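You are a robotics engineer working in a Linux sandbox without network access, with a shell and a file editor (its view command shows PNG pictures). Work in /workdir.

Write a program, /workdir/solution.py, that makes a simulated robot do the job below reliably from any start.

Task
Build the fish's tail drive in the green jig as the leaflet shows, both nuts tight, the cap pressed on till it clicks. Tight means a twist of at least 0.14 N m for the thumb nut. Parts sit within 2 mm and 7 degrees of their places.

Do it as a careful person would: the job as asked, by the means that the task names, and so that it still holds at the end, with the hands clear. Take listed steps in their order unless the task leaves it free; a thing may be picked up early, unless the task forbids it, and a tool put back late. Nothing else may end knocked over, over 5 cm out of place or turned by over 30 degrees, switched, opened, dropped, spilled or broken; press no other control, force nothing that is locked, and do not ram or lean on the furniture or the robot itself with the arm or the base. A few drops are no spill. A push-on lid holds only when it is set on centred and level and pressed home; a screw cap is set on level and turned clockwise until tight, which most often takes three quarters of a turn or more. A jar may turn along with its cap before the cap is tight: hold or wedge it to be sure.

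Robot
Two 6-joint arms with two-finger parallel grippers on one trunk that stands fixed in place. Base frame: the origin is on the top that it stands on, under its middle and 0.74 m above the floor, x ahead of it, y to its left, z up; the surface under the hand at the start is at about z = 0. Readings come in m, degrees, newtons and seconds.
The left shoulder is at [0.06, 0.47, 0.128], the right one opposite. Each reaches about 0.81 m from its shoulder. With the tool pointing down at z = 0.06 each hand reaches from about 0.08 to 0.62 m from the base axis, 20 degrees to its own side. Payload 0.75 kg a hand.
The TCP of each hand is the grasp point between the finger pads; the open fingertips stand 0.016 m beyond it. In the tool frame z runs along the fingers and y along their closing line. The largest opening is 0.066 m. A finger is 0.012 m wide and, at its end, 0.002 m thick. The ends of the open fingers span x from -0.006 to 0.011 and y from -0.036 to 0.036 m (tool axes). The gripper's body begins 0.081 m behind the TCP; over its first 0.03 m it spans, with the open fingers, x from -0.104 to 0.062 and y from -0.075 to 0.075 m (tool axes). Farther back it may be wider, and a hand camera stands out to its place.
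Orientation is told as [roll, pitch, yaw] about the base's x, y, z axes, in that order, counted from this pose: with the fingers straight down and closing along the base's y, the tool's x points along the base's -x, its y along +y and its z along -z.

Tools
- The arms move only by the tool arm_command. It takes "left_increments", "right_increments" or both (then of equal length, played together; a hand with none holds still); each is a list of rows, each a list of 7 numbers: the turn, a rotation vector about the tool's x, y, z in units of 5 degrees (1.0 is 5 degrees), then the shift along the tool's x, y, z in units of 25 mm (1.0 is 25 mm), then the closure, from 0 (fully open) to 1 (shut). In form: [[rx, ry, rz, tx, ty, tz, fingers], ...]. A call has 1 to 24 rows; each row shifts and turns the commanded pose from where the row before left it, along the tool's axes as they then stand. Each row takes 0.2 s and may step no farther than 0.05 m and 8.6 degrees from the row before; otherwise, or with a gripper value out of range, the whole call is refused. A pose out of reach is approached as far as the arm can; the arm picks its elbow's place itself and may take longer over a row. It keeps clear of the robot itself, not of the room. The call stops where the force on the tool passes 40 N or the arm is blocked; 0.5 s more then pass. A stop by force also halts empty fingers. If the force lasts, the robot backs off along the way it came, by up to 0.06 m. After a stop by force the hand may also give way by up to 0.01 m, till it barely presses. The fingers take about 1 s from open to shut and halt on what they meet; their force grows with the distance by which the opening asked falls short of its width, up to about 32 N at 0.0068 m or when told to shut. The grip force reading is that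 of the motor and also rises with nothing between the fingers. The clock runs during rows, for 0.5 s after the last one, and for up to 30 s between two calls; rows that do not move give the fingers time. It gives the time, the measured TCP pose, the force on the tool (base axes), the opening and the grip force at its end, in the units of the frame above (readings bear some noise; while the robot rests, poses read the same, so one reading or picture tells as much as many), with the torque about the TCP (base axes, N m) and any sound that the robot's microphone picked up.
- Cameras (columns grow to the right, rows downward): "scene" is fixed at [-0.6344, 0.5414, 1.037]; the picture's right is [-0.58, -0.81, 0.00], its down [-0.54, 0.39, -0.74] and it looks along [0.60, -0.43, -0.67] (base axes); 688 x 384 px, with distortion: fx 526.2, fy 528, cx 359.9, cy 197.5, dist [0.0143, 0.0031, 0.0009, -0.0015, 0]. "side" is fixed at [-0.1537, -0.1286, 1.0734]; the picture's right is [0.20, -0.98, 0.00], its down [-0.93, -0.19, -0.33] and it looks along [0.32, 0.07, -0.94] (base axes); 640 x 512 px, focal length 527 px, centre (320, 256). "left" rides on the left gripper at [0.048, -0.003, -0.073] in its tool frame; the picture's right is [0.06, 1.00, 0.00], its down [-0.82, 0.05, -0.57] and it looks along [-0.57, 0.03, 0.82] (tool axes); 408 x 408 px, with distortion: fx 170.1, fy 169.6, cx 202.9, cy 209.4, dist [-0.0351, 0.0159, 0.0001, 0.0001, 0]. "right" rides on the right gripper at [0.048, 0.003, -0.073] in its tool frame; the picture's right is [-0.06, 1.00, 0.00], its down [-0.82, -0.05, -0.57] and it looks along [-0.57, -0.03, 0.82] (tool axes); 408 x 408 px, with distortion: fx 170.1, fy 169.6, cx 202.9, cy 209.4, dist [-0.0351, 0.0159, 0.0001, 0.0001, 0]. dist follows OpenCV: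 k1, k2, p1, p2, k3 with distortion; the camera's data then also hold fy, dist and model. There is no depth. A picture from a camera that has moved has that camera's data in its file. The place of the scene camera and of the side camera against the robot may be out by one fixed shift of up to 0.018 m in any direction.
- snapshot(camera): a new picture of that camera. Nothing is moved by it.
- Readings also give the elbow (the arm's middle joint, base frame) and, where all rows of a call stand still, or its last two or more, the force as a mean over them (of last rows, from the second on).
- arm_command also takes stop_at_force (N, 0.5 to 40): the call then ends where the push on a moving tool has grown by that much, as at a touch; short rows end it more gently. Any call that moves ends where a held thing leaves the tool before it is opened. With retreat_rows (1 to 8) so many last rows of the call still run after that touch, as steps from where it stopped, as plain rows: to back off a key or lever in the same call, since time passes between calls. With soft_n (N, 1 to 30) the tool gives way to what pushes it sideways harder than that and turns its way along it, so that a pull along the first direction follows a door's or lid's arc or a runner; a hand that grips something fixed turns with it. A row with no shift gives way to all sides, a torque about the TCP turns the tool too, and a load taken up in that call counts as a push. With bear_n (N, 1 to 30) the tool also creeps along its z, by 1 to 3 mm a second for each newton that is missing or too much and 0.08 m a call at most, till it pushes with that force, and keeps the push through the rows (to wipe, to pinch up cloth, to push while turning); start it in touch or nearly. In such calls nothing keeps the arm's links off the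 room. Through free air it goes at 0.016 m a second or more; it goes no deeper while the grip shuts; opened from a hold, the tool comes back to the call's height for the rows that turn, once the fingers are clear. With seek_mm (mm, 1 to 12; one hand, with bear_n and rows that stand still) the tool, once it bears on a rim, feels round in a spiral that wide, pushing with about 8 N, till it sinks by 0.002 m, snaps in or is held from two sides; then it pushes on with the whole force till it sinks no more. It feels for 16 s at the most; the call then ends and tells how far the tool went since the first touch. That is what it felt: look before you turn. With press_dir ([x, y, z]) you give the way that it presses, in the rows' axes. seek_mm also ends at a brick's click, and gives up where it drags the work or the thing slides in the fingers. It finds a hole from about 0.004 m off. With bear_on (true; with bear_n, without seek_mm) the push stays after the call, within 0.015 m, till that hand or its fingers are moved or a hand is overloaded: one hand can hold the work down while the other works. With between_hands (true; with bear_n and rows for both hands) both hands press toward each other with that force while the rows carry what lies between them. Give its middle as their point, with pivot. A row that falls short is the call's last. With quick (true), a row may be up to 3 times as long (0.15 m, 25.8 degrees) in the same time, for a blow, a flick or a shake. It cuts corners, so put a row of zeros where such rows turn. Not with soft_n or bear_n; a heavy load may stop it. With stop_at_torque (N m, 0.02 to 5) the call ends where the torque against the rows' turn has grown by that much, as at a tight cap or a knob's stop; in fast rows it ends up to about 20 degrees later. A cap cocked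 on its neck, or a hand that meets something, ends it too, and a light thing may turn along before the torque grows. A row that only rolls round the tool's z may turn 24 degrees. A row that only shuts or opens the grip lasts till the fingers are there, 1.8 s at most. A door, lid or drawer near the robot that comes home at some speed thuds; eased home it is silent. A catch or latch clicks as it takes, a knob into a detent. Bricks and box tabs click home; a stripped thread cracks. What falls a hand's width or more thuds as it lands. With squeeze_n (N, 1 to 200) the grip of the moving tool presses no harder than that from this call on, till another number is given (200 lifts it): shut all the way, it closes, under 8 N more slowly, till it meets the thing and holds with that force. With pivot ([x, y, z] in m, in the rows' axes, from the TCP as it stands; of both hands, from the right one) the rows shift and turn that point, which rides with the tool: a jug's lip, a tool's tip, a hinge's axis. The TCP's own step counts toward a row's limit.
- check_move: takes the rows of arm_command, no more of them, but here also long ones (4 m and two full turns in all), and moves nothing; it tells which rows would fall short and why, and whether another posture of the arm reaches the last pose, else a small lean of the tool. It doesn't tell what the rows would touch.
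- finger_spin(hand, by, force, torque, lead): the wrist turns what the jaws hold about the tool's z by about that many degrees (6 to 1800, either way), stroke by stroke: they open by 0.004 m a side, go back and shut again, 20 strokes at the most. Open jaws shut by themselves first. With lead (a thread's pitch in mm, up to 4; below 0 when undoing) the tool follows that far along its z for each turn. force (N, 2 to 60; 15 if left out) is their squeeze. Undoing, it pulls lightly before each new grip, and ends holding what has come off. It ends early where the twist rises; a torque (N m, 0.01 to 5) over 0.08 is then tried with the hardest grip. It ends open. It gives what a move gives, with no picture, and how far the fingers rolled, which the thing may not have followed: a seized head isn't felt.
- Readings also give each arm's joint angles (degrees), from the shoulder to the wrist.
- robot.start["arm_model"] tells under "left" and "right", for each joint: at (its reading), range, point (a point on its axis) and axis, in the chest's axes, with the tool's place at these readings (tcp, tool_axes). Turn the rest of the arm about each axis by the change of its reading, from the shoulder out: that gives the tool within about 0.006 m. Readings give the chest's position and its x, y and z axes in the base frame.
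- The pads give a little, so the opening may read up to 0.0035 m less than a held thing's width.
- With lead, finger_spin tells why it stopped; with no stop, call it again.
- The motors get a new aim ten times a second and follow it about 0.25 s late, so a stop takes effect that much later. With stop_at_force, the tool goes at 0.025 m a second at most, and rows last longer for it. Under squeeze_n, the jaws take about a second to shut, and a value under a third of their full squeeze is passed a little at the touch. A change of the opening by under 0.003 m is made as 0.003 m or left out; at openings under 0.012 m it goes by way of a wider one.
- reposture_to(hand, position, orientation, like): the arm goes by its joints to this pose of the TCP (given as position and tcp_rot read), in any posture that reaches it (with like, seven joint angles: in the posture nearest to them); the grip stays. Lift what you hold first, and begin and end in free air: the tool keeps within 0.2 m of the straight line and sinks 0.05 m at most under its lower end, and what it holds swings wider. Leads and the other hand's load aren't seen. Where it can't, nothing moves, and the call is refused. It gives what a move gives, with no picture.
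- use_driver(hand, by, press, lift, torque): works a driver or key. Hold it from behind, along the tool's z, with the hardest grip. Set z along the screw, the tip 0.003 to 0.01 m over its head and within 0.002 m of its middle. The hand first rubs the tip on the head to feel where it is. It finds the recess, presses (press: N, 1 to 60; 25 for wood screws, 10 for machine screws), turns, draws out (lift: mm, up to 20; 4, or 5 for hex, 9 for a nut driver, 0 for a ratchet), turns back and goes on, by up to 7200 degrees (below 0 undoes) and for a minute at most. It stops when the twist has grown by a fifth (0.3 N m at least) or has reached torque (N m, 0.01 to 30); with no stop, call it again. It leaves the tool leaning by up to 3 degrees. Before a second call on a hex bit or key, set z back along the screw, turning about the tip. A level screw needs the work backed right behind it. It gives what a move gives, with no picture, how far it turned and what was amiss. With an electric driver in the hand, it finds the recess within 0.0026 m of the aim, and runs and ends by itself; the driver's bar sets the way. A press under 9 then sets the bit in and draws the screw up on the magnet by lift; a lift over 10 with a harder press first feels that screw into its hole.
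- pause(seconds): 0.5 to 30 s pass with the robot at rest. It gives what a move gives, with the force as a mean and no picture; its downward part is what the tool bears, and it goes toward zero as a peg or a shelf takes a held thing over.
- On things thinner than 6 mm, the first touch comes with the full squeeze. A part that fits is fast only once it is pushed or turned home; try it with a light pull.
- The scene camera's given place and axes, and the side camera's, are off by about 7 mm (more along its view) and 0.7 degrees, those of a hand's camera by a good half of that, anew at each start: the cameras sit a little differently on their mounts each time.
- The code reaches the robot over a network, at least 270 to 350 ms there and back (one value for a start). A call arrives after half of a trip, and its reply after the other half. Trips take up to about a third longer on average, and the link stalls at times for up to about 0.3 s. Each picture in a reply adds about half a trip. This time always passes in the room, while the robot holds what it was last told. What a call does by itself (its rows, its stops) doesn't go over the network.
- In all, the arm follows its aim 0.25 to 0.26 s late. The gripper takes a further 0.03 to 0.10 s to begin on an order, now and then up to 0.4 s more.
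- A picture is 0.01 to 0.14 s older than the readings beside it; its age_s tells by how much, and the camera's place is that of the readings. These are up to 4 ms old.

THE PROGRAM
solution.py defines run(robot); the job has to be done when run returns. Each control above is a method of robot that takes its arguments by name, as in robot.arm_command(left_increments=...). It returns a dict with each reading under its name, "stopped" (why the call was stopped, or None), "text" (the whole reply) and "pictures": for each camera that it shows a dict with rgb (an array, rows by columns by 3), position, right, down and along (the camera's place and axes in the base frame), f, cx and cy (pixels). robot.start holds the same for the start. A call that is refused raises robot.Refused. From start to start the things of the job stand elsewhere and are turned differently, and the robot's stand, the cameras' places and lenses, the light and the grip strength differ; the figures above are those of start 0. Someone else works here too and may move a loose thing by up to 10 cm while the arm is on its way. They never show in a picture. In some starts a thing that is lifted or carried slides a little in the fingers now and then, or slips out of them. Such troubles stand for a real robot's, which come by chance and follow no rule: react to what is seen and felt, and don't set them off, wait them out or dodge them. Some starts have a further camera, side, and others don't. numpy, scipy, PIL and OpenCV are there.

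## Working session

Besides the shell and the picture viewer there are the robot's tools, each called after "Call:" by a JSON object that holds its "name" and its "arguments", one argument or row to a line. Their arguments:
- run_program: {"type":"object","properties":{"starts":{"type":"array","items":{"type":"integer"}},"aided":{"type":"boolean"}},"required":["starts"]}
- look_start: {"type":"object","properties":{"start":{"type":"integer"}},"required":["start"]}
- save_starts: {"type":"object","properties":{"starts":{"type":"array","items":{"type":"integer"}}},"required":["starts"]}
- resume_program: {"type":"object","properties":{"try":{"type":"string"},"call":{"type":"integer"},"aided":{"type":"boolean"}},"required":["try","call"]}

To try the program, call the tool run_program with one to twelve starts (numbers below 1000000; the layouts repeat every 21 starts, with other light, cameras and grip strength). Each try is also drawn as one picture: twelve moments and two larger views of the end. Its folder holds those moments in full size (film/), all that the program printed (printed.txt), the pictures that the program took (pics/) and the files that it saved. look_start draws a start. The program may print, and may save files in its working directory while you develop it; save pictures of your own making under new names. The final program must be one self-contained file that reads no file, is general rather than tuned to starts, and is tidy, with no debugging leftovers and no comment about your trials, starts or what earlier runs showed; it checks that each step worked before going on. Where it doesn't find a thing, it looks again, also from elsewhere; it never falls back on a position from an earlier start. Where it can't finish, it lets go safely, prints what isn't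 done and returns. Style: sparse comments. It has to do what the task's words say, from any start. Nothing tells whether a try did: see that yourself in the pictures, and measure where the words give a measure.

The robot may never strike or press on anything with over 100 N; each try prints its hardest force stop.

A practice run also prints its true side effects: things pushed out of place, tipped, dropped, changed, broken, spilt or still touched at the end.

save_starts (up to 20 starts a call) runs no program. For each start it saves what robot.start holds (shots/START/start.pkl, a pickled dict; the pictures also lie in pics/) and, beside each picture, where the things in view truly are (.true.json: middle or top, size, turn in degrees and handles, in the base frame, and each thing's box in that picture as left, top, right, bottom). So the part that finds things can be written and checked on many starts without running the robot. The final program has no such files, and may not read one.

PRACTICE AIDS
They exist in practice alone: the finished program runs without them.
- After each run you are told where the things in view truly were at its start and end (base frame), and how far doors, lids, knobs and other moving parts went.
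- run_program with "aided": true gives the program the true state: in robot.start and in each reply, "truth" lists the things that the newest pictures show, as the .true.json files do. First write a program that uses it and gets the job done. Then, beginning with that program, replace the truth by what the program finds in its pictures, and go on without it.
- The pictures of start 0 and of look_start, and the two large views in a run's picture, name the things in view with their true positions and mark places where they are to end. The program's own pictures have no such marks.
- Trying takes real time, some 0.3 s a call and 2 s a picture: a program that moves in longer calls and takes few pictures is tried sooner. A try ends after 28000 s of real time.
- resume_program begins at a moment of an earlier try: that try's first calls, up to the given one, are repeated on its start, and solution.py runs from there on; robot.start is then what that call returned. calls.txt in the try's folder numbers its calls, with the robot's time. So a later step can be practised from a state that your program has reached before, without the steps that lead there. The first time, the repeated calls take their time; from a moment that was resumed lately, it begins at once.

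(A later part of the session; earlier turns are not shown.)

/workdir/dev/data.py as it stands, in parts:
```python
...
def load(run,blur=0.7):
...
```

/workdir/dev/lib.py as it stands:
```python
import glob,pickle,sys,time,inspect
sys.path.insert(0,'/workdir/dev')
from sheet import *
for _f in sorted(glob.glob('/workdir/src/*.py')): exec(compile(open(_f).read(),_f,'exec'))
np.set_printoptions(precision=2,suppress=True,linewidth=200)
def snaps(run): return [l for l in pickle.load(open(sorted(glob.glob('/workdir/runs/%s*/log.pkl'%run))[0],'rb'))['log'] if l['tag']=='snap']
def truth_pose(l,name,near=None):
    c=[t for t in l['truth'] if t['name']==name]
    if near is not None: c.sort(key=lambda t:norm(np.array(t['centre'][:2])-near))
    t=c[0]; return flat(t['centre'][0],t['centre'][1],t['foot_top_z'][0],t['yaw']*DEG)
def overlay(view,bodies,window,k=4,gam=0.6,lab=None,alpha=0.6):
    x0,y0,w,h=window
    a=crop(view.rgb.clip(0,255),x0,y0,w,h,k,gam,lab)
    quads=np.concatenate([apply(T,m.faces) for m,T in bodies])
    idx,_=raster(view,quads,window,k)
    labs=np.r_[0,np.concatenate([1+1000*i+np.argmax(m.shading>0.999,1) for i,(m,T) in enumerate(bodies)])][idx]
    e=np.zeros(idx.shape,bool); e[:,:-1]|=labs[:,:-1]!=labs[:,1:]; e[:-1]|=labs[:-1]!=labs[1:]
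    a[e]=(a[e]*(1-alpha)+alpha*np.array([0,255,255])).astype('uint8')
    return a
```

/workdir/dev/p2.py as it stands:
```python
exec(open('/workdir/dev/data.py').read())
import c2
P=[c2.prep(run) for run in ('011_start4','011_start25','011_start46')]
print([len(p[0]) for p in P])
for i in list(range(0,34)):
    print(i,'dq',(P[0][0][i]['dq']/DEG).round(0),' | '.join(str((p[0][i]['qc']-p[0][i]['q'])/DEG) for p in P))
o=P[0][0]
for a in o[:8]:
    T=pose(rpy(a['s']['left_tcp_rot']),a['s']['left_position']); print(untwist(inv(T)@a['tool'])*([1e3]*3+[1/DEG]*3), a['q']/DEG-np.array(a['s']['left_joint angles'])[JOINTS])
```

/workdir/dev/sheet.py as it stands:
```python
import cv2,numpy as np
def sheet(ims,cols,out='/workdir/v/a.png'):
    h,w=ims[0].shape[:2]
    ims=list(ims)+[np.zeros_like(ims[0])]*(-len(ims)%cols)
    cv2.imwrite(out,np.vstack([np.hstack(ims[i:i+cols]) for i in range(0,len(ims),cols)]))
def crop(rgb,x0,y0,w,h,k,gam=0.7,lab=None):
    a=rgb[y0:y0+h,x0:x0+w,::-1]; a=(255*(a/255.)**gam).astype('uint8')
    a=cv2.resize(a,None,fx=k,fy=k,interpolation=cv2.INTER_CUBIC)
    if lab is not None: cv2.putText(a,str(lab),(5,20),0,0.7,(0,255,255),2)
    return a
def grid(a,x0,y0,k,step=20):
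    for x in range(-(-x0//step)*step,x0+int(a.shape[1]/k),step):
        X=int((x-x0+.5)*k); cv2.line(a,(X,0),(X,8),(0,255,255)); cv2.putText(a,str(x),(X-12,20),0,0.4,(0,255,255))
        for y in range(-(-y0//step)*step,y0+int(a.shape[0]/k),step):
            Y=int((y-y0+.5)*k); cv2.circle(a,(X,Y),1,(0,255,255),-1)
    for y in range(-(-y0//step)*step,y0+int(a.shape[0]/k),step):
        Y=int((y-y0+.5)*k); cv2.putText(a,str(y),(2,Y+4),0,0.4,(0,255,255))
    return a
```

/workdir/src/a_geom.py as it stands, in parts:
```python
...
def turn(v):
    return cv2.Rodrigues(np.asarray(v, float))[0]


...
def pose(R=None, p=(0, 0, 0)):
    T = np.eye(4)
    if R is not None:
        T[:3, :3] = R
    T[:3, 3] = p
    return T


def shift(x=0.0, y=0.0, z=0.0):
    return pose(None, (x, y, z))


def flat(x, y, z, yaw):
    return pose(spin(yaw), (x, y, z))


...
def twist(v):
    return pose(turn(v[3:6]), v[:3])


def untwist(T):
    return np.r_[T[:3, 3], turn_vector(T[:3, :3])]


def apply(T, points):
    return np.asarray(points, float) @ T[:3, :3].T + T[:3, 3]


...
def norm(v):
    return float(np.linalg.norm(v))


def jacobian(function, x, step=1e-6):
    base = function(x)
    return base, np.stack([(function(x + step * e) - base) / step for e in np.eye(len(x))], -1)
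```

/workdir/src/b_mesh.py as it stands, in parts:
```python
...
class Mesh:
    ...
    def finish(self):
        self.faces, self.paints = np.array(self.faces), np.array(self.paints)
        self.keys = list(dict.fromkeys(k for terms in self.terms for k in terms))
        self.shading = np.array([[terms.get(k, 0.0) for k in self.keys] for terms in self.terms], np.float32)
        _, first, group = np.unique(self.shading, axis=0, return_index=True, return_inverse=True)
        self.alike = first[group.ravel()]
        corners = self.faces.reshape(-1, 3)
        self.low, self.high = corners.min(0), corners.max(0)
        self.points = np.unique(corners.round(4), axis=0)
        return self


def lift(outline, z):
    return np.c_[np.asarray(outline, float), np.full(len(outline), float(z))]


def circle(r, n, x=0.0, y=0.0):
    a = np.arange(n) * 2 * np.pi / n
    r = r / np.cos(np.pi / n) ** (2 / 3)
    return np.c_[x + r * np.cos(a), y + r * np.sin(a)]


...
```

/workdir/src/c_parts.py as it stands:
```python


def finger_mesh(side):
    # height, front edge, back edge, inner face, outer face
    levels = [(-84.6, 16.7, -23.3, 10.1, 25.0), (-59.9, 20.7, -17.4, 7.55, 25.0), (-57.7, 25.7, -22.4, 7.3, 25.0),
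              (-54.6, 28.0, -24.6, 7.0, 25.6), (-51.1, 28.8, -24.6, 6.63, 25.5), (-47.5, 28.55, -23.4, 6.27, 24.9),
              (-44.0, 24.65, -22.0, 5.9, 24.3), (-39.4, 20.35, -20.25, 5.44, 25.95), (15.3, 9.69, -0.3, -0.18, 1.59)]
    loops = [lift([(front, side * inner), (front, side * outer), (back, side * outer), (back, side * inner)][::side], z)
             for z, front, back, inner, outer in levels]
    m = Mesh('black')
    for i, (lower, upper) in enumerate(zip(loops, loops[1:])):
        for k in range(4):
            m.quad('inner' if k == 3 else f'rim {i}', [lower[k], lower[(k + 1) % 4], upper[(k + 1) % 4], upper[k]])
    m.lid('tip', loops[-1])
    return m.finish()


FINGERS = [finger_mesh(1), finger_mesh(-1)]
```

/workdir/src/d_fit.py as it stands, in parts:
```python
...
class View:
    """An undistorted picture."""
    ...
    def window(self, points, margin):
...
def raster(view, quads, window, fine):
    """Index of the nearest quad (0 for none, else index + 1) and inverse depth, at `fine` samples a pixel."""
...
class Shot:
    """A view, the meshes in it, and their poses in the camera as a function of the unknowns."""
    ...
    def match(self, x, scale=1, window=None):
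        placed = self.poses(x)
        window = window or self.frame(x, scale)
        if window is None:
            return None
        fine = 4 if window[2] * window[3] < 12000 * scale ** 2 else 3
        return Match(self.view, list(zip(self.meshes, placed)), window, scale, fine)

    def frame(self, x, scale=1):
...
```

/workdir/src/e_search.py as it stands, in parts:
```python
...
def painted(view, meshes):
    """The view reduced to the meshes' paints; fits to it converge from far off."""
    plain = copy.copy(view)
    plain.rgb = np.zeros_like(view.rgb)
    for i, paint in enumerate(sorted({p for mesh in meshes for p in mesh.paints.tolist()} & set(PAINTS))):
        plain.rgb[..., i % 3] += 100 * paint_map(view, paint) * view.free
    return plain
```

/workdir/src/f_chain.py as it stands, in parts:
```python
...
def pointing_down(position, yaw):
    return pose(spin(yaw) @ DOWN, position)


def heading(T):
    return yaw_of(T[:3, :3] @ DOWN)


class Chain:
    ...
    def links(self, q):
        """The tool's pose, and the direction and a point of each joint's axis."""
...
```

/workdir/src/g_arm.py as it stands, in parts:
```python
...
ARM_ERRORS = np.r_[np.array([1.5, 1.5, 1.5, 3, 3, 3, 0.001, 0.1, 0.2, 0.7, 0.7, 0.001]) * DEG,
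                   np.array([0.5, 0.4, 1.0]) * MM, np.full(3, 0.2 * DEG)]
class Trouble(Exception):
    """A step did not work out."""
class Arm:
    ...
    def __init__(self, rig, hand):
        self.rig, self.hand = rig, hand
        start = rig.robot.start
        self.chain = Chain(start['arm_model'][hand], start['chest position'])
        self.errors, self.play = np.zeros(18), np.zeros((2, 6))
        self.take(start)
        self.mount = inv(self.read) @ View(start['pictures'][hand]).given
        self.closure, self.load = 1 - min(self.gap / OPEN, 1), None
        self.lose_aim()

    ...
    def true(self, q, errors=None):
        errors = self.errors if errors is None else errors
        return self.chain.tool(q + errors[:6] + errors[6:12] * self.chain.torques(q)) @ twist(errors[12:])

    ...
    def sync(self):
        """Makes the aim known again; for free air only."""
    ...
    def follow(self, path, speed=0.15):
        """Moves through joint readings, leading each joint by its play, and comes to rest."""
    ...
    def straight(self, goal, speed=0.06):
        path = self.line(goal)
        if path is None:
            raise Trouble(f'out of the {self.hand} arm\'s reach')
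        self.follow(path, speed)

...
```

```bash
cd /workdir; export OMP_NUM_THREADS=1 OPENBLAS_NUM_THREADS=1; python dev/p2.py | head -34; cat > dev/p7.py <<'E'
exec(open('/workdir/dev/lib.py').read())
D=pickle.load(open('/workdir/runs/013_start4/log.pkl','rb')); L=D['log']
q0=L[90]['aim']
for l in L[90:180]: print(l['tag'],(l['aim']-q0)/DEG,(l['q']-q0)/DEG,l['r']['left_mean force'],l['r']['left_ft_force'],l['r']['left_moment'])
E
python dev/p7.py | cut -c1-190 | sed -n 31,90p
```

```text
[68, 68, 68]
0 dq [  50.   35.  -29.   16.  -13. -134.] [ 0.08 -0.33 -0.84  0.22 -0.13 -0.12] | [ 0.23  0.03 -0.92  0.28 -0.4   0.07] | [ 0.15 -0.11 -1.04  0.36 -0.03 -0.01]
1 dq [-12. -58.  47.   2.  -8.  40.] [ 0.42  0.08 -0.18 -0.08 -0.47  0.95] | [ 0.84 -0.1  -0.17 -0.25 -0.63  0.96] | [ 0.53  0.02 -0.32 -0.25 -0.21  0.66]
2 dq [ 17.   8.   0.  -9. -12.   4.] [ 0.4   0.08 -0.12 -0.03 -0.43  0.3 ] | [ 0.13  0.08 -0.31  0.09 -0.2   0.05] | [ 0.35  0.23 -0.23 -0.26 -0.4   0.56]
3 dq [-32.  26. -21.  17.  24.  25.] [ 0.29 -0.02 -1.29  0.3   0.29  0.76] | [ 0.09 -0.12 -0.84  0.37  0.2   0.51] | [-0.32 -0.04 -1.01  0.51  0.26  0.23]
4 dq [ 62.  -9.   8. -41. -21.   1.] [ 0.24 -0.48 -0.23 -0.34 -0.23  0.11] | [-0.06 -0.74 -0.11  0.06 -0.17 -0.11] | [ 0.42 -0.64 -0.21 -0.58  0.01  0.03]
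5 dq [-60.  30. -29.  40.  30.   6.] [-0.04 -0.37 -0.91  0.39  0.23  0.34] | [ 0.04 -0.28 -0.99  0.32  0.18  0.22] | [-0.   -0.17 -0.95  0.35  0.15  0.12]
6 dq [ 50. -17.  18. -27. -24.  48.] [ 0.24 -1.16  0.11 -0.25 -0.21  0.25] | [ 0.32 -0.93 -0.14 -0.24 -0.1   0.12] | [ 0.13 -1.08  0.   -0.1  -0.16  0.01]
7 dq [-42. -16.  15.  30.   7.  17.] [-0.3  -0.65 -0.03  0.27  0.04 -0.15] | [ 0.05 -0.54 -0.31  0.25  0.19  0.34] | [-0.15 -0.74  0.01  0.35 -0.08 -0.05]
8 dq [ 26.  20. -25. -14.   4.  15.] [ 0.38  0.07 -1.16 -0.29  0.11  0.27] | [ 0.1  -0.1  -1.09 -0.1   0.39 -0.15] | [ 0.03 -0.2  -0.68  0.05 -0.08 -0.25]
9 dq [  1.  34. -43.   4.  21.  56.] [-0.01 -0.41 -0.72  0.37  0.2  -0.17] | [ 0.05 -0.07 -1.19  0.59  0.38  0.18] | [ 0.1  -0.24 -0.77  0.36  0.12 -0.  ]
10 dq [-27. -26.  41.  14. -22.  47.] [-0.23 -1.5   0.27  0.38 -0.28 -0.02] | [ 0.06 -1.23  0.13  0.36 -0.4   0.4 ] | [ 0.09 -1.01 -0.29  0.19 -0.08  0.54]
11 dq [ 11. -47.  34. -10. -15.  21.] [ 0.23 -0.22 -0.15  0.07 -0.19  0.14] | [ 0.53 -0.36  0.04 -0.19 -0.43  0.36] | [ 0.03 -0.27  0.07  0.31 -0.19 -0.08]
12 dq [ 29.  69. -56. -24.  15. -73.] [-0.05 -0.39 -0.76 -0.42  0.17 -0.  ] | [ 0.14 -0.3  -0.91 -0.1   0.23 -0.05] | [ 0.13 -0.2  -0.79 -0.2  -0.02 -0.14]
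13 dq [ 0. -4. 16.  5. -8. 83.] [ 0.08 -1.54  0.27  0.06 -0.3   0.25] | [ 0.06 -1.56  0.03  0.19 -0.31  0.19] | [ 0.01 -1.45 -0.11  0.32 -0.09  0.13]
14 dq [  6.   8. -15.  -8.  -1. -48.] [ 0.01 -0.28 -0.64 -0.08 -0.18 -0.42] | [ 0.21 -0.45 -0.5  -0.44 -0.26 -0.25] | [ 0.06 -0.35 -0.73 -0.05 -0.23 -0.18]
15 dq [-12. -11.  18.   4.  -4. -46.] [-0.22 -1.32 -0.25 -0.07  0.05 -0.29] | [-0.18 -1.54 -0.08  0.08  0.05 -0.11] | [-0.07 -1.56  0.16 -0.2  -0.3  -0.2 ]
16 dq [ 0.  1. -9. -0.  8. -4.] [-0.09 -0.2  -1.13 -0.01  0.24 -0.09] | [-0.07 -0.44 -0.49 -0.15 -0.12 -0.15] | [ 0.07 -0.36 -0.92 -0.01  0.19 -0.13]
17 dq [  4.  10. -13.  11.   5.  -3.] [ 0.02 -0.3  -0.89  0.18  0.2   0.02] | [ 0.14 -0.43 -0.63  0.17 -0.09  0.1 ] | [ 0.03 -0.35 -0.74  0.25  0.19 -0.19]
18 dq [  6.  12. -17. -11.   2.  -5.] [-0.01 -0.33 -0.94 -0.06  0.28 -0.18] | [ 0.21 -0.54 -0.51 -0.14 -0.15 -0.05] | [-0.05 -0.32 -0.82 -0.07  0.01 -0.31]
19 dq [ -4. -25.  35.   4. -16.  -2.] [-0.12 -1.5  -0.19 -0.04 -0.16  0.06] | [-0.16 -1.47 -0.11  0.13 -0.12 -0.12] | [-0.25 -1.44 -0.13  0.2  -0.06 -0.13]
20 dq [ -1.  15. -21.  -4.  11. -23.] [-0.03 -0.15 -1.31 -0.41  0.55 -0.1 ] | [-0.18 -0.49 -0.46 -0.13 -0.08  0.02] | [-0.21 -0.28 -0.91 -0.17  0.06 -0.01]
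21 dq [ -1.  12. -20.   4.  13. -20.] [-0.29 -0.25 -1.1   0.17  0.56 -0.07] | [-0.23 -0.63 -0.52 -0.06  0.08 -0.16] | [-0.18 -0.59 -0.44  0.01 -0.23 -0.22]
22 dq [  2. -22.  31.  -7. -14. -10.] [ 0.06 -1.83  0.   -0.21  0.01  0.  ] | [ 0.23 -1.49 -0.27 -0.43  0.01 -0.1 ] | [ 0.06 -1.66 -0.07 -0.12 -0.08 -0.11]
23 dq [  1.  13. -19.   3.   5. -25.] [ 0.14 -0.11 -1.23  0.06  0.46 -0.36] | [ 0.07 -0.43 -0.69  0.16  0.06 -0.44] | [ 0.01 -0.39 -0.76  0.2   0.22 -0.3 ]
24 dq [-2. -2.  5. -0. -3. -8.] [ 0.01 -1.93  0.14 -0.01 -0.13 -0.24] | [-0.06 -1.94  0.01 -0.09 -0.06 -0.3 ] | [-0.23 -1.86 -0.24  0.03 -0.04 -0.39]
25 dq [  9.  -6.  13.  -3.  -5. -13.] [ 0.09 -2.25  1.01 -0.11 -0.66  0.12] | [-0.2  -1.92  0.28  0.09 -0.18 -0.13] | [ 0.01 -1.91  0.21 -0.04 -0.27 -0.1 ]
26 dq [-5. -8.  9.  3. -3. -0.] [-0.13 -1.98  0.58  0.01 -0.52  0.01] | [-0.32 -1.63 -0.03  0.03  0.09 -0.19] | [-0.25 -1.51 -0.07  0.42 -0.16 -0.11]
27 dq [  0.  -2.   4.  -0.  -2. -62.] [ 0.06 -1.52 -0.05  0.01  0.05 -0.24] | [ 0.17 -1.37 -0.24 -0.03  0.18 -0.03] | [ 0.05 -1.49 -0.09  0.01  0.06 -0.16]
28 dq [  5.  13. -18. -14.   2.  -5.] [-0.04 -0.48 -0.78 -0.46  0.16 -0.26] | [ 0.17 -0.27 -0.82 -0.38  0.09 -0.04] | [-0.01 -0.46 -0.54 -0.16 -0.   -0.18]
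29 dq [ -8.   6. -14.  22.   4. -20.] [-0.27 -0.39 -0.88  0.21  0.49 -0.1 ] | [-0.09 -0.25 -0.96  0.12  0.16  0.25] | [-0.08 -0.42 -0.7   0.21  0.18  0.05]
30 dq [ -3. -14.  23.  -8.  -2.  -3.] [-0.16 -1.57  0.1  -0.31 -0.34  0.09] | [-0.31 -1.8  -0.01 -0.19  0.16 -0.09] | [-0.14 -1.43 -0.28 -0.12  0.13  0.06]
31 dq [  3.   3. -12.   0.   9. 213.] [ 0.08 -0.37 -0.48  0.03 -0.19  0.38] | [ 0.09 -0.36 -0.39  0.06 -0.07  0.08] | [ 0.15 -0.32 -0.54 -0.13 -0.03  0.16]
32 dq [-8. -3. -6. -0. 10. -8.] [-0.1  -1.69 -0.11  0.05 -0.4  -0.38] | [-0.13 -1.08 -1.27  0.11  0.29 -0.21] | [-0.   -1.64 -0.46 -0.11  0.04 -0.1 ]
j0 [0. 0. 0. 0. 0. 0.] [-0.08  1.09  0.2   0.13  0.04 -0.22] [-0.24, -0.01, -1.73] [-0.5, 0.9, -1.3] [-0.21, 0.01, 0.08]
j0 [0.06 0.   0.   0.   0.   0.  ] [-0.08  1.07  0.17  0.13  0.1  -0.22] [-0.29, 0.82, -1.69] [-1.3, 0.4, -1.1] [-0.15, 0.01, 0.0]
j0 [0.12 0.   0.   0.   0.   0.  ] [-0.08  1.07  0.17  0.13  0.1  -0.22] [0.45, -1.29, -0.17] [-0.1, -0.7, -0.2] [0.0, 0.07, 0.0]
j0 [0.18 0.   0.   0.   0.   0.  ] [-0.08  1.07  0.15  0.13  0.11 -0.12] [-0.02, 0.87, -1.3] [-0.6, 2.5, -1.0] [-0.08, 0.07, 0.0]
j0 [0.24 0.   0.   0.   0.   0.  ] [-0.09  1.02  0.21  0.16  0.01 -0.13] [-0.14, 1.48, -1.32] [-0.4, 1.6, -0.4] [-0.1, 0.05, 0.0]
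j0 [0.3 0.  0.  0.  0.  0. ] [-0.09  1.01  0.2   0.16  0.03 -0.13] [1.2, -1.81, -0.53] [0.9, -2.4, -0.2] [-0.07, 0.08, -0.02]
j0 [0.36 0.   0.   0.   0.   0.  ] [0.03 1.02 0.19 0.16 0.03 0.09] [0.44, -0.2, -1.12] [1.0, -1.5, -0.2] [-0.06, 0.02, -0.01]
j0 [0.42 0.   0.   0.   0.   0.  ] [0.03 1.   0.22 0.16 0.02 0.09] [1.11, -2.8, 0.73] [1.6, -3.5, 1.3] [0.17, 0.13, 0.02]
j0 [0.48 0.   0.   0.   0.   0.  ] [ 0.1   1.01  0.22  0.16  0.01 -0.04] [0.24, 1.37, -1.01] [0.1, -0.4, -1.0] [-0.11, 0.07, 0.03]
j0 [0.54 0.   0.   0.   0.   0.  ] [ 0.11  1.01  0.23  0.16  0.01 -0.03] [0.25, -0.02, -0.55] [0.9, -0.4, -0.3] [-0.14, 0.07, 0.02]
j0 [0.6 0.  0.  0.  0.  0. ] [ 0.31  0.94  0.33  0.16 -0.03 -0.03] [0.26, -0.93, 0.16] [0.0, -1.0, 0.5] [-0.06, 0.06, 0.0]
j0 [0.54 0.   0.   0.   0.   0.  ] [0.33 0.98 0.27 0.13 0.09 0.  ] [0.95, -3.34, 0.74] [1.5, -3.1, 0.5] [-0.03, 0.12, -0.01]
j0 [0.48 0.   0.   0.   0.   0.  ] [ 0.33  0.96  0.31  0.13  0.06 -0.  ] [1.18, -3.04, 0.68] [0.3, -2.9, 0.4] [-0.01, 0.05, 0.04]
j0 [0.42 0.   0.   0.   0.   0.  ] [ 0.33  0.96  0.31  0.13  0.06 -0.1 ] [0.72, -2.9, 0.39] [1.1, -4.0, 0.5] [0.02, 0.07, 0.04]
j0 [0.36 0.   0.   0.   0.   0.  ] [ 0.33  0.95  0.35  0.13  0.03 -0.11] [0.79, -2.26, 0.68] [0.4, -1.9, 0.7] [0.0, 0.07, 0.01]
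j0 [0.3 0.  0.  0.  0.  0. ] [ 0.32  0.93  0.37  0.13  0.04 -0.21] [-1.21, 1.55, -1.43] [-0.1, 3.1, -1.6] [-0.25, -0.01, 0.07]
j0 [0.24 0.   0.   0.   0.   0.  ] [ 0.27  0.99  0.27  0.13  0.07 -0.27] [-0.21, -0.8, 0.01] [0.4, -1.9, 0.9] [0.06, 0.08, 0.02]
j0 [0.18 0.   0.   0.   0.   0.  ] [ 0.25  1.    0.26  0.13  0.08 -0.28] [-0.87, 1.72, -1.83] [-1.5, 1.8, -1.4] [-0.2, 0.01, 0.01]
j0 [0.12 0.   0.   0.   0.   0.  ] [0.27 1.   0.25 0.1  0.19 0.04] [-1.43, 3.39, -2.0] [-1.7, 3.8, -1.9] [-0.27, 0.04, 0.03]
j0 [0.06 0.   0.   0.   0.   0.  ] [ 0.22  0.97  0.25  0.1   0.21 -0.  ] [-2.12, 6.0, -2.45] [-2.3, 5.1, -2.5] [-0.21, 0.01, 0.02]
j0 [0. 0. 0. 0. 0. 0.] [ 0.22  0.98  0.19  0.1   0.26 -0.01] [-0.68, 1.3, -0.39] [0.0, -0.4, 0.8] [0.08, 0.09, 0.03]
j0 [-0.06  0.    0.    0.    0.    0.  ] [0.12 0.99 0.13 0.1  0.31 0.  ] [-2.41, 5.55, -2.68] [-2.3, 4.8, -2.0] [-0.25, -0.01, 0.03]
j0 [-0.12  0.    0.    0.    0.    0.  ] [-0.04  0.98  0.13  0.1   0.32 -0.06] [-0.65, 1.45, -0.33] [-0.3, 1.5, 0.8] [0.01, 0.09, 0.05]
j0 [-0.18  0.    0.    0.    0.    0.  ] [-0.05  1.    0.09  0.1   0.33 -0.07] [-0.6, 1.46, -0.23] [-1.1, 0.9, -0.6] [0.04, 0.09, 0.02]
j0 [-0.24  0.    0.    0.    0.    0.  ] [-0.06  1.    0.08 -0.    0.32 -0.06] [-1.91, 3.83, -1.2] [-2.7, 5.0, -0.7] [-0.07, 0.05, 0.09]
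j0 [-0.3  0.   0.   0.   0.   0. ] [-0.08  1.03  0.02 -0.    0.35 -0.08] [-2.19, 4.54, -1.51] [-1.4, 4.5, -1.3] [-0.1, 0.04, -0.02]
j0 [-0.36  0.    0.    0.    0.    0.  ] [-0.39  1.05  0.02  0.19  0.07 -0.14] [1.38, -4.96, 1.91] [1.7, -2.9, 1.9] [0.16, 0.17, 0.01]
j0 [-0.42  0.    0.    0.    0.    0.  ] [-0.4   1.04  0.06  0.19  0.04 -0.14] [0.31, -1.52, 0.33] [0.5, -1.2, 0.0] [-0.02, 0.06, 0.03]
j0 [-0.48  0.    0.    0.    0.    0.  ] [-0.41  1.03  0.08  0.19  0.04 -0.16] [0.16, -1.5, 0.06] [-0.2, -2.1, -0.8] [-0.11, 0.04, 0.03]
j0 [-0.54  0.    0.    0.    0.    0.  ] [-0.42  1.01  0.11  0.19  0.03 -0.16] [1.21, -4.79, 1.08] [1.1, -5.0, 1.3] [0.04, 0.1, 0.03]
j3 [0. 0. 0. 0. 0. 0.] [-0.24  0.99  0.15  0.19  0.    0.01] [0.85, -1.39, -0.26] [-0.5, -1.0, -0.2] [-0.07, 0.08, 0.04]
j3 [0.   0.   0.   0.06 0.   0.  ] [-0.24  0.99  0.15  0.19  0.    0.01] [0.39, -0.07, -0.51] [1.0, -1.2, 0.2] [-0.08, 0.04, 0.0]
j3 [0.   0.   0.   0.12 0.   0.  ] [-0.23  0.98  0.15  0.19  0.01  0.02] [0.46, -0.18, -0.57] [0.7, 0.0, -0.8] [-0.09, 0.06, 0.01]
j3 [0.   0.   0.   0.18 0.   0.  ] [-0.08  0.97  0.15  0.19  0.03  0.07] [0.19, 0.71, -0.72] [0.3, -0.6, -0.4] [-0.08, 0.05, 0.01]
j3 [0.   0.   0.   0.24 0.   0.  ] [-0.08  0.97  0.15  0.19  0.03  0.07] [0.29, -0.36, -0.09] [0.7, -1.1, -0.2] [-0.07, 0.06, 0.0]
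j3 [0.  0.  0.  0.3 0.  0. ] [-0.07  0.97  0.15  0.19  0.03  0.08] [0.26, -0.48, -0.33] [1.0, -0.6, 1.0] [-0.06, 0.04, 0.0]
j3 [0.   0.   0.   0.36 0.   0.  ] [-0.03  0.98  0.15  0.22 -0.08  0.12] [1.48, -4.92, 1.72] [1.4, -2.6, 1.2] [0.21, -0.06, -0.04]
j3 [0.   0.   0.   0.42 0.   0.  ] [-0.06  0.99  0.13  0.32 -0.05  0.06] [1.17, -4.19, 1.09] [0.6, -3.7, 1.2] [0.19, -0.01, -0.05]
j3 [0.   0.   0.   0.48 0.   0.  ] [-0.07  0.94  0.24  0.35 -0.19  0.04] [2.4, -6.97, 2.09] [2.3, -7.6, 2.4] [0.27, 0.01, -0.04]
j3 [0.   0.   0.   0.54 0.   0.  ] [-0.05  0.93  0.28  0.35 -0.23  0.07] [2.15, -6.54, 1.84] [2.1, -6.6, 1.2] [0.23, -0.02, 0.01]
j3 [0.  0.  0.  0.6 0.  0. ] [-0.02  0.97  0.22  0.32 -0.12  0.1 ] [-0.01, 0.75, -0.81] [-0.2, 1.0, -0.9] [-0.1, -0.1, 0.0]
j3 [0.   0.   0.   0.54 0.   0.  ] [-0.03  0.9   0.31  0.35 -0.23  0.09] [0.72, -1.64, -0.43] [1.2, -2.1, -0.5] [-0.02, -0.1, -0.01]
j3 [0.   0.   0.   0.48 0.   0.  ] [-0.03  0.9   0.31  0.35 -0.23  0.09] [1.11, -3.14, 0.59] [1.1, -2.4, 1.9] [0.18, -0.02, -0.01]
j3 [0.   0.   0.   0.42 0.   0.  ] [ 0.    0.96  0.24  0.32 -0.12  0.12] [1.11, -2.91, 1.35] [0.7, -3.6, 0.9] [0.16, -0.05, -0.01]
j3 [0.   0.   0.   0.36 0.   0.  ] [-0.    0.94  0.26  0.32 -0.13  0.12] [0.76, -2.88, 0.82] [0.8, -2.0, 1.1] [0.12, -0.01, -0.02]
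j3 [0.  0.  0.  0.3 0.  0. ] [-0.    0.95  0.28  0.32 -0.15  0.12] [0.67, -2.36, 0.88] [1.3, -2.7, 1.3] [0.16, 0.01, 0.03]
j3 [0.   0.   0.   0.24 0.   0.  ] [-0.02  0.88  0.36  0.35 -0.26  0.1 ] [-0.47, 0.59, -0.7] [-0.5, 0.7, -0.8] [-0.17, 0.01, -0.01]
j3 [0.   0.   0.   0.18 0.   0.  ] [-0.    0.89  0.35  0.32 -0.16  0.12] [-0.69, 2.37, -2.05] [0.2, 2.1, -1.2] [-0.21, 0.02, -0.02]
j3 [0.   0.   0.   0.12 0.   0.  ] [-0.    0.88  0.34  0.32 -0.14  0.12] [-0.37, 2.07, -1.76] [-0.8, 2.3, -1.5] [-0.21, 0.04, 0.01]
j3 [0.   0.   0.   0.06 0.   0.  ] [-0.    0.88  0.34  0.32 -0.14  0.12] [0.92, -3.61, 0.75] [1.2, -2.9, 1.1] [0.06, 0.09, 0.02]
j3 [0. 0. 0. 0. 0. 0.] [-0.05  0.93  0.34  0.29 -0.1   0.08] [0.94, -3.24, 1.05] [1.1, -2.9, 0.7] [0.07, 0.09, 0.04]
j3 [ 0.    0.    0.   -0.06  0.    0.  ] [-0.05  0.92  0.38  0.29 -0.13  0.07] [0.69, -2.93, 0.71] [0.5, -3.3, 0.4] [0.08, 0.09, 0.03]
j3 [ 0.    0.    0.   -0.12  0.    0.  ] [-0.05  0.92  0.38  0.29 -0.13  0.07] [0.64, -2.58, 0.72] [0.7, -3.0, -0.1] [0.03, 0.09, -0.03]
j3 [ 0.    0.    0.   -0.18  0.    0.  ] [-0.07  0.92  0.37  0.29 -0.12  0.06] [-0.53, 1.26, -1.26] [-0.6, 1.3, -1.2] [-0.18, 0.0, 0.03]
j3 [ 0.    0.    0.   -0.24  0.    0.  ] [-0.07  0.92  0.36  0.29 -0.11  0.06] [-0.51, 0.9, -1.24] [-0.2, 0.8, -0.7] [-0.15, 0.02, 0.02]
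j3 [ 0.   0.   0.  -0.3  0.   0. ] [-0.06  0.89  0.33 -0.1   0.15  0.06] [-1.4, 4.93, -1.83] [-1.5, 5.3, -1.2] [-0.21, 0.07, 0.02]
j3 [ 0.    0.    0.   -0.36  0.    0.  ] [-0.06  0.86  0.35 -0.39  0.07  0.14] [0.15, -0.85, 0.21] [0.3, -1.1, 0.1] [0.18, 0.14, -0.02]
j3 [ 0.    0.    0.   -0.42  0.    0.  ] [-0.06  0.86  0.34 -0.39  0.09  0.14] [0.85, -2.0, 0.36] [0.5, -1.3, 0.8] [0.15, 0.12, 0.04]
j3 [ 0.    0.    0.   -0.48  0.    0.  ] [-0.06  0.86  0.34 -0.39  0.09  0.14] [1.43, -3.48, 0.96] [0.0, -4.6, 0.8] [0.19, 0.17, 0.0]
j3 [ 0.    0.    0.   -0.54  0.    0.  ] [-0.03  0.84  0.36 -0.49  0.05  0.19] [1.26, -3.42, 0.82] [2.1, -3.8, 0.6] [0.16, 0.14, 0.04]
```

```bash
cd /workdir; python - <<'E'
import re
s=open('src/c_parts.py').read()
s=s.replace("""    levels = [(-84.6, 16.7, -23.3, 10.1, 25.0), (-59.9, 20.7, -17.4, 7.55, 25.0), (-57.7, 25.7, -22.4, 7.3, 25.0),
              (-54.6, 28.0, -24.6, 7.0, 25.6), (-51.1, 28.8, -24.6, 6.63, 25.5), (-47.5, 28.55, -23.4, 6.27, 24.9),
              (-44.0, 24.65, -22.0, 5.9, 24.3), (-39.4, 20.35, -20.25, 5.44, 25.95), (15.3, 9.69, -0.3, -0.18, 1.59)]
""","""    levels = [(-84.1, 15.4, -24.6, 10.1, 25.0), (-59.4, 19.4, -18.7, 7.55, 25.0), (-57.2, 24.4, -23.7, 7.3, 25.0),
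              (-54.1, 26.7, -25.9, 7.0, 25.6), (-50.6, 27.5, -25.9, 6.63, 25.5), (-47.0, 27.3, -24.7, 6.27, 24.9),
              (-43.5, 23.4, -23.3, 5.9, 24.3), (-38.9, 19.1, -21.5, 5.44, 25.95), (15.8, 8.42, -1.57, -0.18, 1.59)]
""")
open('src/c_parts.py','w').write(s)
s=open('src/b_mesh.py').read()
s=s.replace("""        self.points = np.unique(corners.round(4), axis=0)
        return self
""","""        self.points = np.unique(corners.round(4), axis=0)
        pitch = np.clip(norm(self.high - self.low) / 25, 3 * MM, 15 * MM)
        cloud = [self.points]
        for a, b, c, d in self.faces:
            u, v = (np.linspace(0, 1, int(max(norm(p - q), norm(r - s)) / pitch) + 2)[:, None]
                    for p, q, r, s in ((a, b, d, c), (a, d, b, c)))
            cloud.append(((a + u * (b - a)) * (1 - v[:, None]) + (d + u * (c - d)) * v[:, None]).reshape(-1, 3))
        cloud = np.concatenate(cloud)
        self.cloud = cloud[np.unique(np.round(cloud / pitch), axis=0, return_index=True)[1]]
        return self
""")
open('src/b_mesh.py','w').write(s)
E
cat > src/h_sight.py <<'E'


# ---------------------------------------------------------------- sight

def doubt(across, height, tilt, yaw):
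    return np.array([across * MM, across * MM, height * MM, tilt * DEG, tilt * DEG, yaw * DEG])


class Body:
    """Meshes that move as one. Its pose is in the base frame, or in the tool's while it is held."""

    def __init__(self, members, pose, sigma=None, held=False):
        self.members = members if isinstance(members, list) else [(members, np.eye(4))]
        self.pose, self.sigma, self.held = pose, sigma, held


def look(arm):
    try:
        reply = arm.rig.robot.snapshot(camera=arm.hand)
    except arm.rig.robot.Refused as refusal:
        raise Trouble(f'no picture: {refusal}') from None
    view = View(reply['pictures'][arm.hand])
    view.arm, view.q, view.gap = arm, arm.q, arm.gap
    return register(view)


def register(view):
    """Gives the view what is known by now of its arm and camera."""
    arm = view.arm
    view.tool = arm.true(view.q)
    view.pose, view.blur = view.tool @ arm.mount, arm.blur
    if arm.table is not getattr(view, 'table', None):
        view.table, view.maps = arm.table, {}
    quads = np.concatenate([apply(T, mesh.faces) for mesh, T in zip(FINGERS, finger_poses(arm.mount, view.gap))])
    index, _ = raster(view, quads, (0, 0, view.w, view.h), 1)
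    view.free = cv2.erode((index == 0).astype(np.float32), np.ones((5, 5), np.uint8))
    return view


def finger_poses(mount, gap):
    return [inv(mount) @ shift(y=side * gap / 2) for side in (1, -1)]


def calibrate_camera(arm, views):
    """Finds how the camera sits, and how sharp it is, from the fingers in its pictures."""
    sigma, nominal = doubt(3, 5, 0.35, 0.35), arm.mount

    def mount(x):
        return shift(*x[:3]) @ nominal @ pose(turn(x[3:]))

    def likeness(x):
        return np.mean([match.share(0) + match.share(1) for match in (shot.match(x) for shot in shots)])

    shots = [Shot(view, FINGERS, lambda x, gap=view.gap: finger_poses(mount(x), gap), (0, 1), (0, 130, view.w, 270))
             for view in views]
    x = max((fit([shot], sigma, None, (16, 11, 7, 4, 2))[0] for shot in shots), key=likeness)
    x = fit(shots, sigma, x, (2, 1))[0]
    scores = {}
    for blur in (0.5, 0.75, 1.0, 1.3, 1.7):
        for view in views:
            view.blur = blur
        scores[blur] = likeness(x)
    arm.mount, arm.blur = mount(x), max(scores, key=scores.get)
    return scores[arm.blur] / 2


class Sighting:
    """Fits bodies, and the tool's own small error, to a view. Only the first `framed` bodies set the window."""

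    def __init__(self, view, bodies, framed=1, tool=doubt(0.7, 0.7, 0.2, 0.2), coarse=(), scales=(2, 1)):
        self.view, self.bodies = view, bodies
        self.meshes = [mesh for body in bodies for mesh, _ in body.members] + FINGERS
        self.firsts = np.cumsum([0] + [len(body.members) for body in bodies])
        loose = [body for body in bodies if body.sigma is not None]
        self.slots = [7 + 6 * loose.index(body) if body in loose else None for body in bodies]
        self.sigma = np.concatenate([tool, [1.5 * MM]] + [body.sigma for body in loose])
        self.shot = Shot(view, self.meshes, self.poses, range(self.firsts[framed]))
        self.x, self.H = np.zeros(len(self.sigma)), None
        if coarse:
            self.shot.view = painted(view, self.meshes[:self.firsts[framed]])
            self.refine(coarse)
            self.shot.view = view
        self.refine(scales)

    def refine(self, scales):
        self.x, self.H = fit([self.shot], self.sigma, self.x, scales)

    def placed(self, k, x=None):
        x = self.x if x is None else x
        slot = self.slots[k]
        return self.bodies[k].pose @ twist(x[slot:slot + 6]) if slot else self.bodies[k].pose

    def poses(self, x):
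        mount = self.view.arm.mount
        eyes = inv(self.view.tool @ twist(x[:6]) @ mount), inv(mount)
        frames = [eyes[body.held] @ self.placed(k, x) for k, body in enumerate(self.bodies)]
        return [T @ local for T, body in zip(frames, self.bodies) for _, local in body.members] \
            + finger_poses(mount, self.view.gap + x[6])

    def seen(self, k=0):
        """The body's pose as this arm would have it from here."""
        return self.view.tool @ inv(self.view.tool @ twist(self.x[:6])) @ self.placed(k)

    def share(self, k=0, member=0):
        return self.shot.last.share(self.firsts[k] + member) if self.shot.last else 0.0

    def spread(self, k=0):
        slot = self.slots[k]
        return np.sqrt(np.diag(np.linalg.inv(self.H + np.diag(self.sigma ** -2.0))))[slot:slot + 6]

    def tool_weight(self):
        """Whitens the error of the tool's pose as the picture alone tells it."""
        H = self.H + np.diag(np.r_[np.zeros(6), self.sigma[6:] ** -2.0])
        H = H[:6, :6] - H[:6, 6:] @ np.linalg.solve(H[6:, 6:], H[6:, :6])
        spread = np.linalg.inv(H / 4 + np.diag(doubt(50, 50, 10, 10) ** -2.0)) + np.diag(doubt(0.2, 0.2, 0.06, 0.06) ** 2)
        return np.linalg.inv(np.linalg.cholesky(spread))


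def coarse_scales(view, body):
    mesh = body.members[0][0]
    where = (view.tool @ body.pose if body.held else body.pose)[:3, 3]
    size = norm(mesh.high - mesh.low) * view.f / norm(view.pose[:3, 3] - where)
    return sorted({int(np.clip(size / parts, 2, 12)) for parts in (18, 36)}, reverse=True)


class Calibration:
    """The arms' errors and the jig's pose, from all sightings of the jig."""

    def __init__(self, arms, jig):
        self.arms, self.first, self.jig = arms, jig, jig
        self.x, self.records = np.zeros(3 + 18 * len(arms)), {}
        self.sigma = np.r_[0.05, 0.05, 0.3, np.tile(ARM_ERRORS, len(arms))]
        self.spread = np.diag(self.sigma ** 2)

    def add(self, sighting):
        """Takes a sighting whose fixed bodies stood at the jig's present pose."""
        view = sighting.view
        self.records[view.arm.hand, view.q.tobytes()] = \
            view.arm, view.q, inv(self.jig) @ view.tool @ twist(sighting.x[:6]), sighting.tool_weight()

    def slots(self, arm):
        return np.r_[:3, 3 + 18 * self.arms.index(arm) + np.arange(18)]

    def in_jig(self, arm, q, x):
        return inv(self.first @ flat(x[0], x[1], 0, x[2])) @ arm.true(q, x[3:])

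    def solve(self, rounds=3):
        for _ in range(rounds):
            H, g = np.diag(self.sigma ** -2.0), -self.x / self.sigma ** 2
            for arm, q, T, weight in self.records.values():
                slots = self.slots(arm)
                r, J = jacobian(lambda x: weight @ untwist(inv(T) @ self.in_jig(arm, q, x)), self.x[slots])
                trust = 1 / (1 + r @ r / 12)
                H[np.ix_(slots, slots)] += trust * J.T @ J
                g[slots] -= trust * J.T @ r
            self.spread = np.linalg.inv(H)
            self.x = self.x + self.spread @ g
        self.jig = self.first @ flat(self.x[0], self.x[1], 0, self.x[2])
        for arm in self.arms:
            arm.errors = self.x[self.slots(arm)[3:]]

    def tool_doubt(self, arm, q):
        """How far the tool may be from where it is reckoned, against the jig."""
        slots = self.slots(arm)
        T = self.in_jig(arm, q, self.x[slots])
        J = jacobian(lambda x: untwist(inv(T) @ self.in_jig(arm, q, x)), self.x[slots])[1]
        return np.hypot(np.sqrt(np.diag(J @ self.spread[np.ix_(slots, slots)] @ J.T)), doubt(0.4, 0.4, 0.15, 0.15))
E
cat > src/i_space.py <<'E'


# ---------------------------------------------------------------- free space

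FLOOR = 0.068
TIP = 15.8 * MM
# Rails, hand camera, rear bracket and wrist, as corners in the tool frame.
HAND = [(-32, -77, -112, 32, 77, -79), (25, -15, -100, 63, 15, -62), (-106, -28, -170, -20, 28, -92),
        (-35, -35, -230, 35, 35, -110)]
FINGER = [(-4.5, 0, 8, 10, 5, 16), (-8, 0, -2, 12, 9.5, 8), (-13, 0, -16, 15, 16, -2), (-21, 0, -38, 19, 26, -16),
          (-26, 4, -84, 28, 26, -38)]


def column(x, y, radius, z0, z1):
    return np.concatenate([lift(circle(radius, 14, x, y), z) for z in np.arange(z0, z1 + 0.001, 0.015)])


def box_distance(points, low, high):
    outside = np.maximum(np.maximum(low[:, None] - points, points - high[:, None]), 0)
    return np.sqrt((outside ** 2).sum(2).min()) if len(points) else 1.0


def line_distance(points, a, b):
    along = np.clip((points - a) @ (b - a) / ((b - a) @ (b - a)), 0, 1)
    return np.sqrt(((points - a - along[:, None] * (b - a)) ** 2).sum(1).min())


class Space:
    """Clearance of one arm, with its jaws at some gap and what they hold, from a cloud of obstacles."""

    def __init__(self, arm, clouds, gap, load=None):
        self.arm, self.load = arm, load
        other = arm.rig.other(arm)
        T, _, joints = other.chain.links(other.q)
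        limbs = [np.linspace(a, b, 12) for a, b in zip(joints[1:], [*joints[2:], T[:3, 3]])]
        self.limbs = np.concatenate(limbs)
        post = [column(0, 0, 0.05, 0, 0.03), column(0, 0, 0.025, 0.045, 0.55)]
        self.points = np.concatenate([*post, *clouds])
        self.tall = self.points[self.points[:, 2] > 0.08]
        self.foot = column(*arm.chain.base[:2], 0.07, 0, 0.15)
        fingers = np.array(FINGER) * MM + np.array([0, 1, 0, 0, 1, 0]) * gap / 2
        boxes = np.concatenate([np.array(HAND) * MM, fingers, fingers[:, [0, 4, 2, 3, 1, 5]] * [1, -1, 1, 1, -1, 1]])
        self.low, self.high = boxes[:, :3], boxes[:, 3:]

    def clearance(self, q):
        T, _, joints = self.arm.chain.links(q + self.arm.errors[:6])
        local = apply(inv(T), np.concatenate([self.points, self.foot]))
        near = local[(np.abs(local[:, :2]) < 0.16).all(1) & (local[:, 2] < 0.06)]
        gaps = [box_distance(near, self.low, self.high),
                box_distance(apply(inv(T), self.limbs), self.low, self.high) - 0.11,
                line_distance(self.tall, joints[1], joints[2]) - 0.055,
                line_distance(self.tall, joints[2], joints[4]) - 0.035]
        if self.load:
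            mesh, grip = self.load
            gaps.append(box_distance(apply(inv(grip), local), mesh.low[None], mesh.high[None]))
        return min(gaps)

    def lowest(self, T):
        ends = [apply(T, [[0, 0.04, TIP], [0, -0.04, TIP]])]
        if self.load:
            ends.append(apply(T @ self.load[1], self.load[0].points))
        return np.concatenate(ends)[:, 2].min()

    def passable(self, q0, q1, margin, floor):
        count = int(np.abs((q1 - q0) * [0.5, 0.5, 0.4, 0.2, 0.2, 0.12]).sum() / 0.015) + 1
        parts = (np.arange(count) + 1) / count
        return all(self.clearance(q) > margin and self.lowest(self.arm.true(q)) > floor
                   for q in (q0 + (q1 - q0) * part for part in parts[np.argsort(parts * 7.3 % 1)]))

    def route(self, q0, q1, margin=0.02):
        """Joint readings that lead from q0 to q1 round the obstacles, or None."""
        margin = min(margin, 0.85 * self.clearance(q0), 0.85 * self.clearance(q1))
        floor = min(FLOOR, *(self.lowest(self.arm.true(q)) for q in (q0, q1))) - 0.006
        if self.passable(q0, q1, margin, floor):
            return [q1]
        weight = np.array([0.5, 0.4, 0.3, 0.2, 0.2, 0.06])
        random = np.random.default_rng(0)
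        trees = [([q0], [-1]), ([q1], [-1])]
        for attempt in range(700):
            q = self.waypoint(q0, q1, random, min(1.0, 0.25 + attempt / 150))
            if q is None or self.clearance(q) < margin:
                continue
            joined = []
            for nodes, parents in trees:
                order = np.argsort([norm((q - node) * weight) for node in nodes])
                parent = next((k for k in order[:3] if self.passable(nodes[k], q, margin, floor)), None)
                if parent is not None:
                    nodes.append(q)
                    parents.append(parent)
                    joined.append(len(nodes) - 1)
            if len(joined) == 2:
                halves = []
                for (nodes, parents), k in zip(trees, joined):
                    halves.append([])
                    while k >= 0:
                        halves[-1].append(nodes[k])
                        k = parents[k]
                return self.shortened(halves[0][::-1] + halves[1][1:], margin, floor)
        return None

    def waypoint(self, q0, q1, random, stray):
        part = random.choice([0.0, 1.0, random.random(), random.random()])
        q = q0 + (q1 - q0) * part
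        q[5] += random.normal() * stray
        T = self.arm.true(q)
        place = T[:3, 3] + np.r_[random.normal(size=2) * 0.1 * stray, random.random() * 0.25 * stray ** 0.5]
        q = self.arm.joints(pointing_down(place, heading(T)), q)
        return q if q is not None and place[2] < 0.32 and q[2] > 0.2 and q[4] > 0.3 else None

    def shortened(self, path, margin, floor):
        kept = [0]
        while kept[-1] < len(path) - 1:
            kept.append(next(k for k in range(len(path) - 1, kept[-1], -1)
                             if k == kept[-1] + 1 or self.passable(path[kept[-1]], path[k], margin, floor)))
        return [path[k] for k in kept[1:]]

    def above(self, T):
        """That pose, lifted to the height for travel."""
        return shift(z=max(FLOOR - self.lowest(T), 0)) @ T

    def go(self, goal, speed=0.15):
        """Up, across and down to a pose."""
        arm = self.arm
        over = self.above(goal)
        q1 = arm.joints(over)
        if q1 is None:
            raise Trouble(f'out of the {arm.hand} arm\'s reach')
        if self.lowest(arm.tool) < FLOOR - 0.008:
            arm.straight(self.above(arm.tool))
        arm.sync()
        path = self.route(arm.q, q1)
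        if path is None:
            raise Trouble(f'no way for the {arm.hand} arm')
        for q in path:
            arm.follow([q], speed)
        if over[2, 3] > goal[2, 3] + MM:
            arm.straight(goal)
E
python - <<'E'
s=open('/workdir/src/g_arm.py').read()
s=s.replace("""        self.mount = inv(self.read) @ View(start['pictures'][hand]).given
""","""        self.mount, self.blur, self.table = inv(self.read) @ View(start['pictures'][hand]).given, 0.8, None
""")
open('/workdir/src/g_arm.py','w').write(s)
E
grep -n "def lift" -A2 src/b_mesh.py
```

```text
90:def lift(outline, z):
91-    return np.c_[np.asarray(outline, float), np.full(len(outline), float(z))]
92-
```

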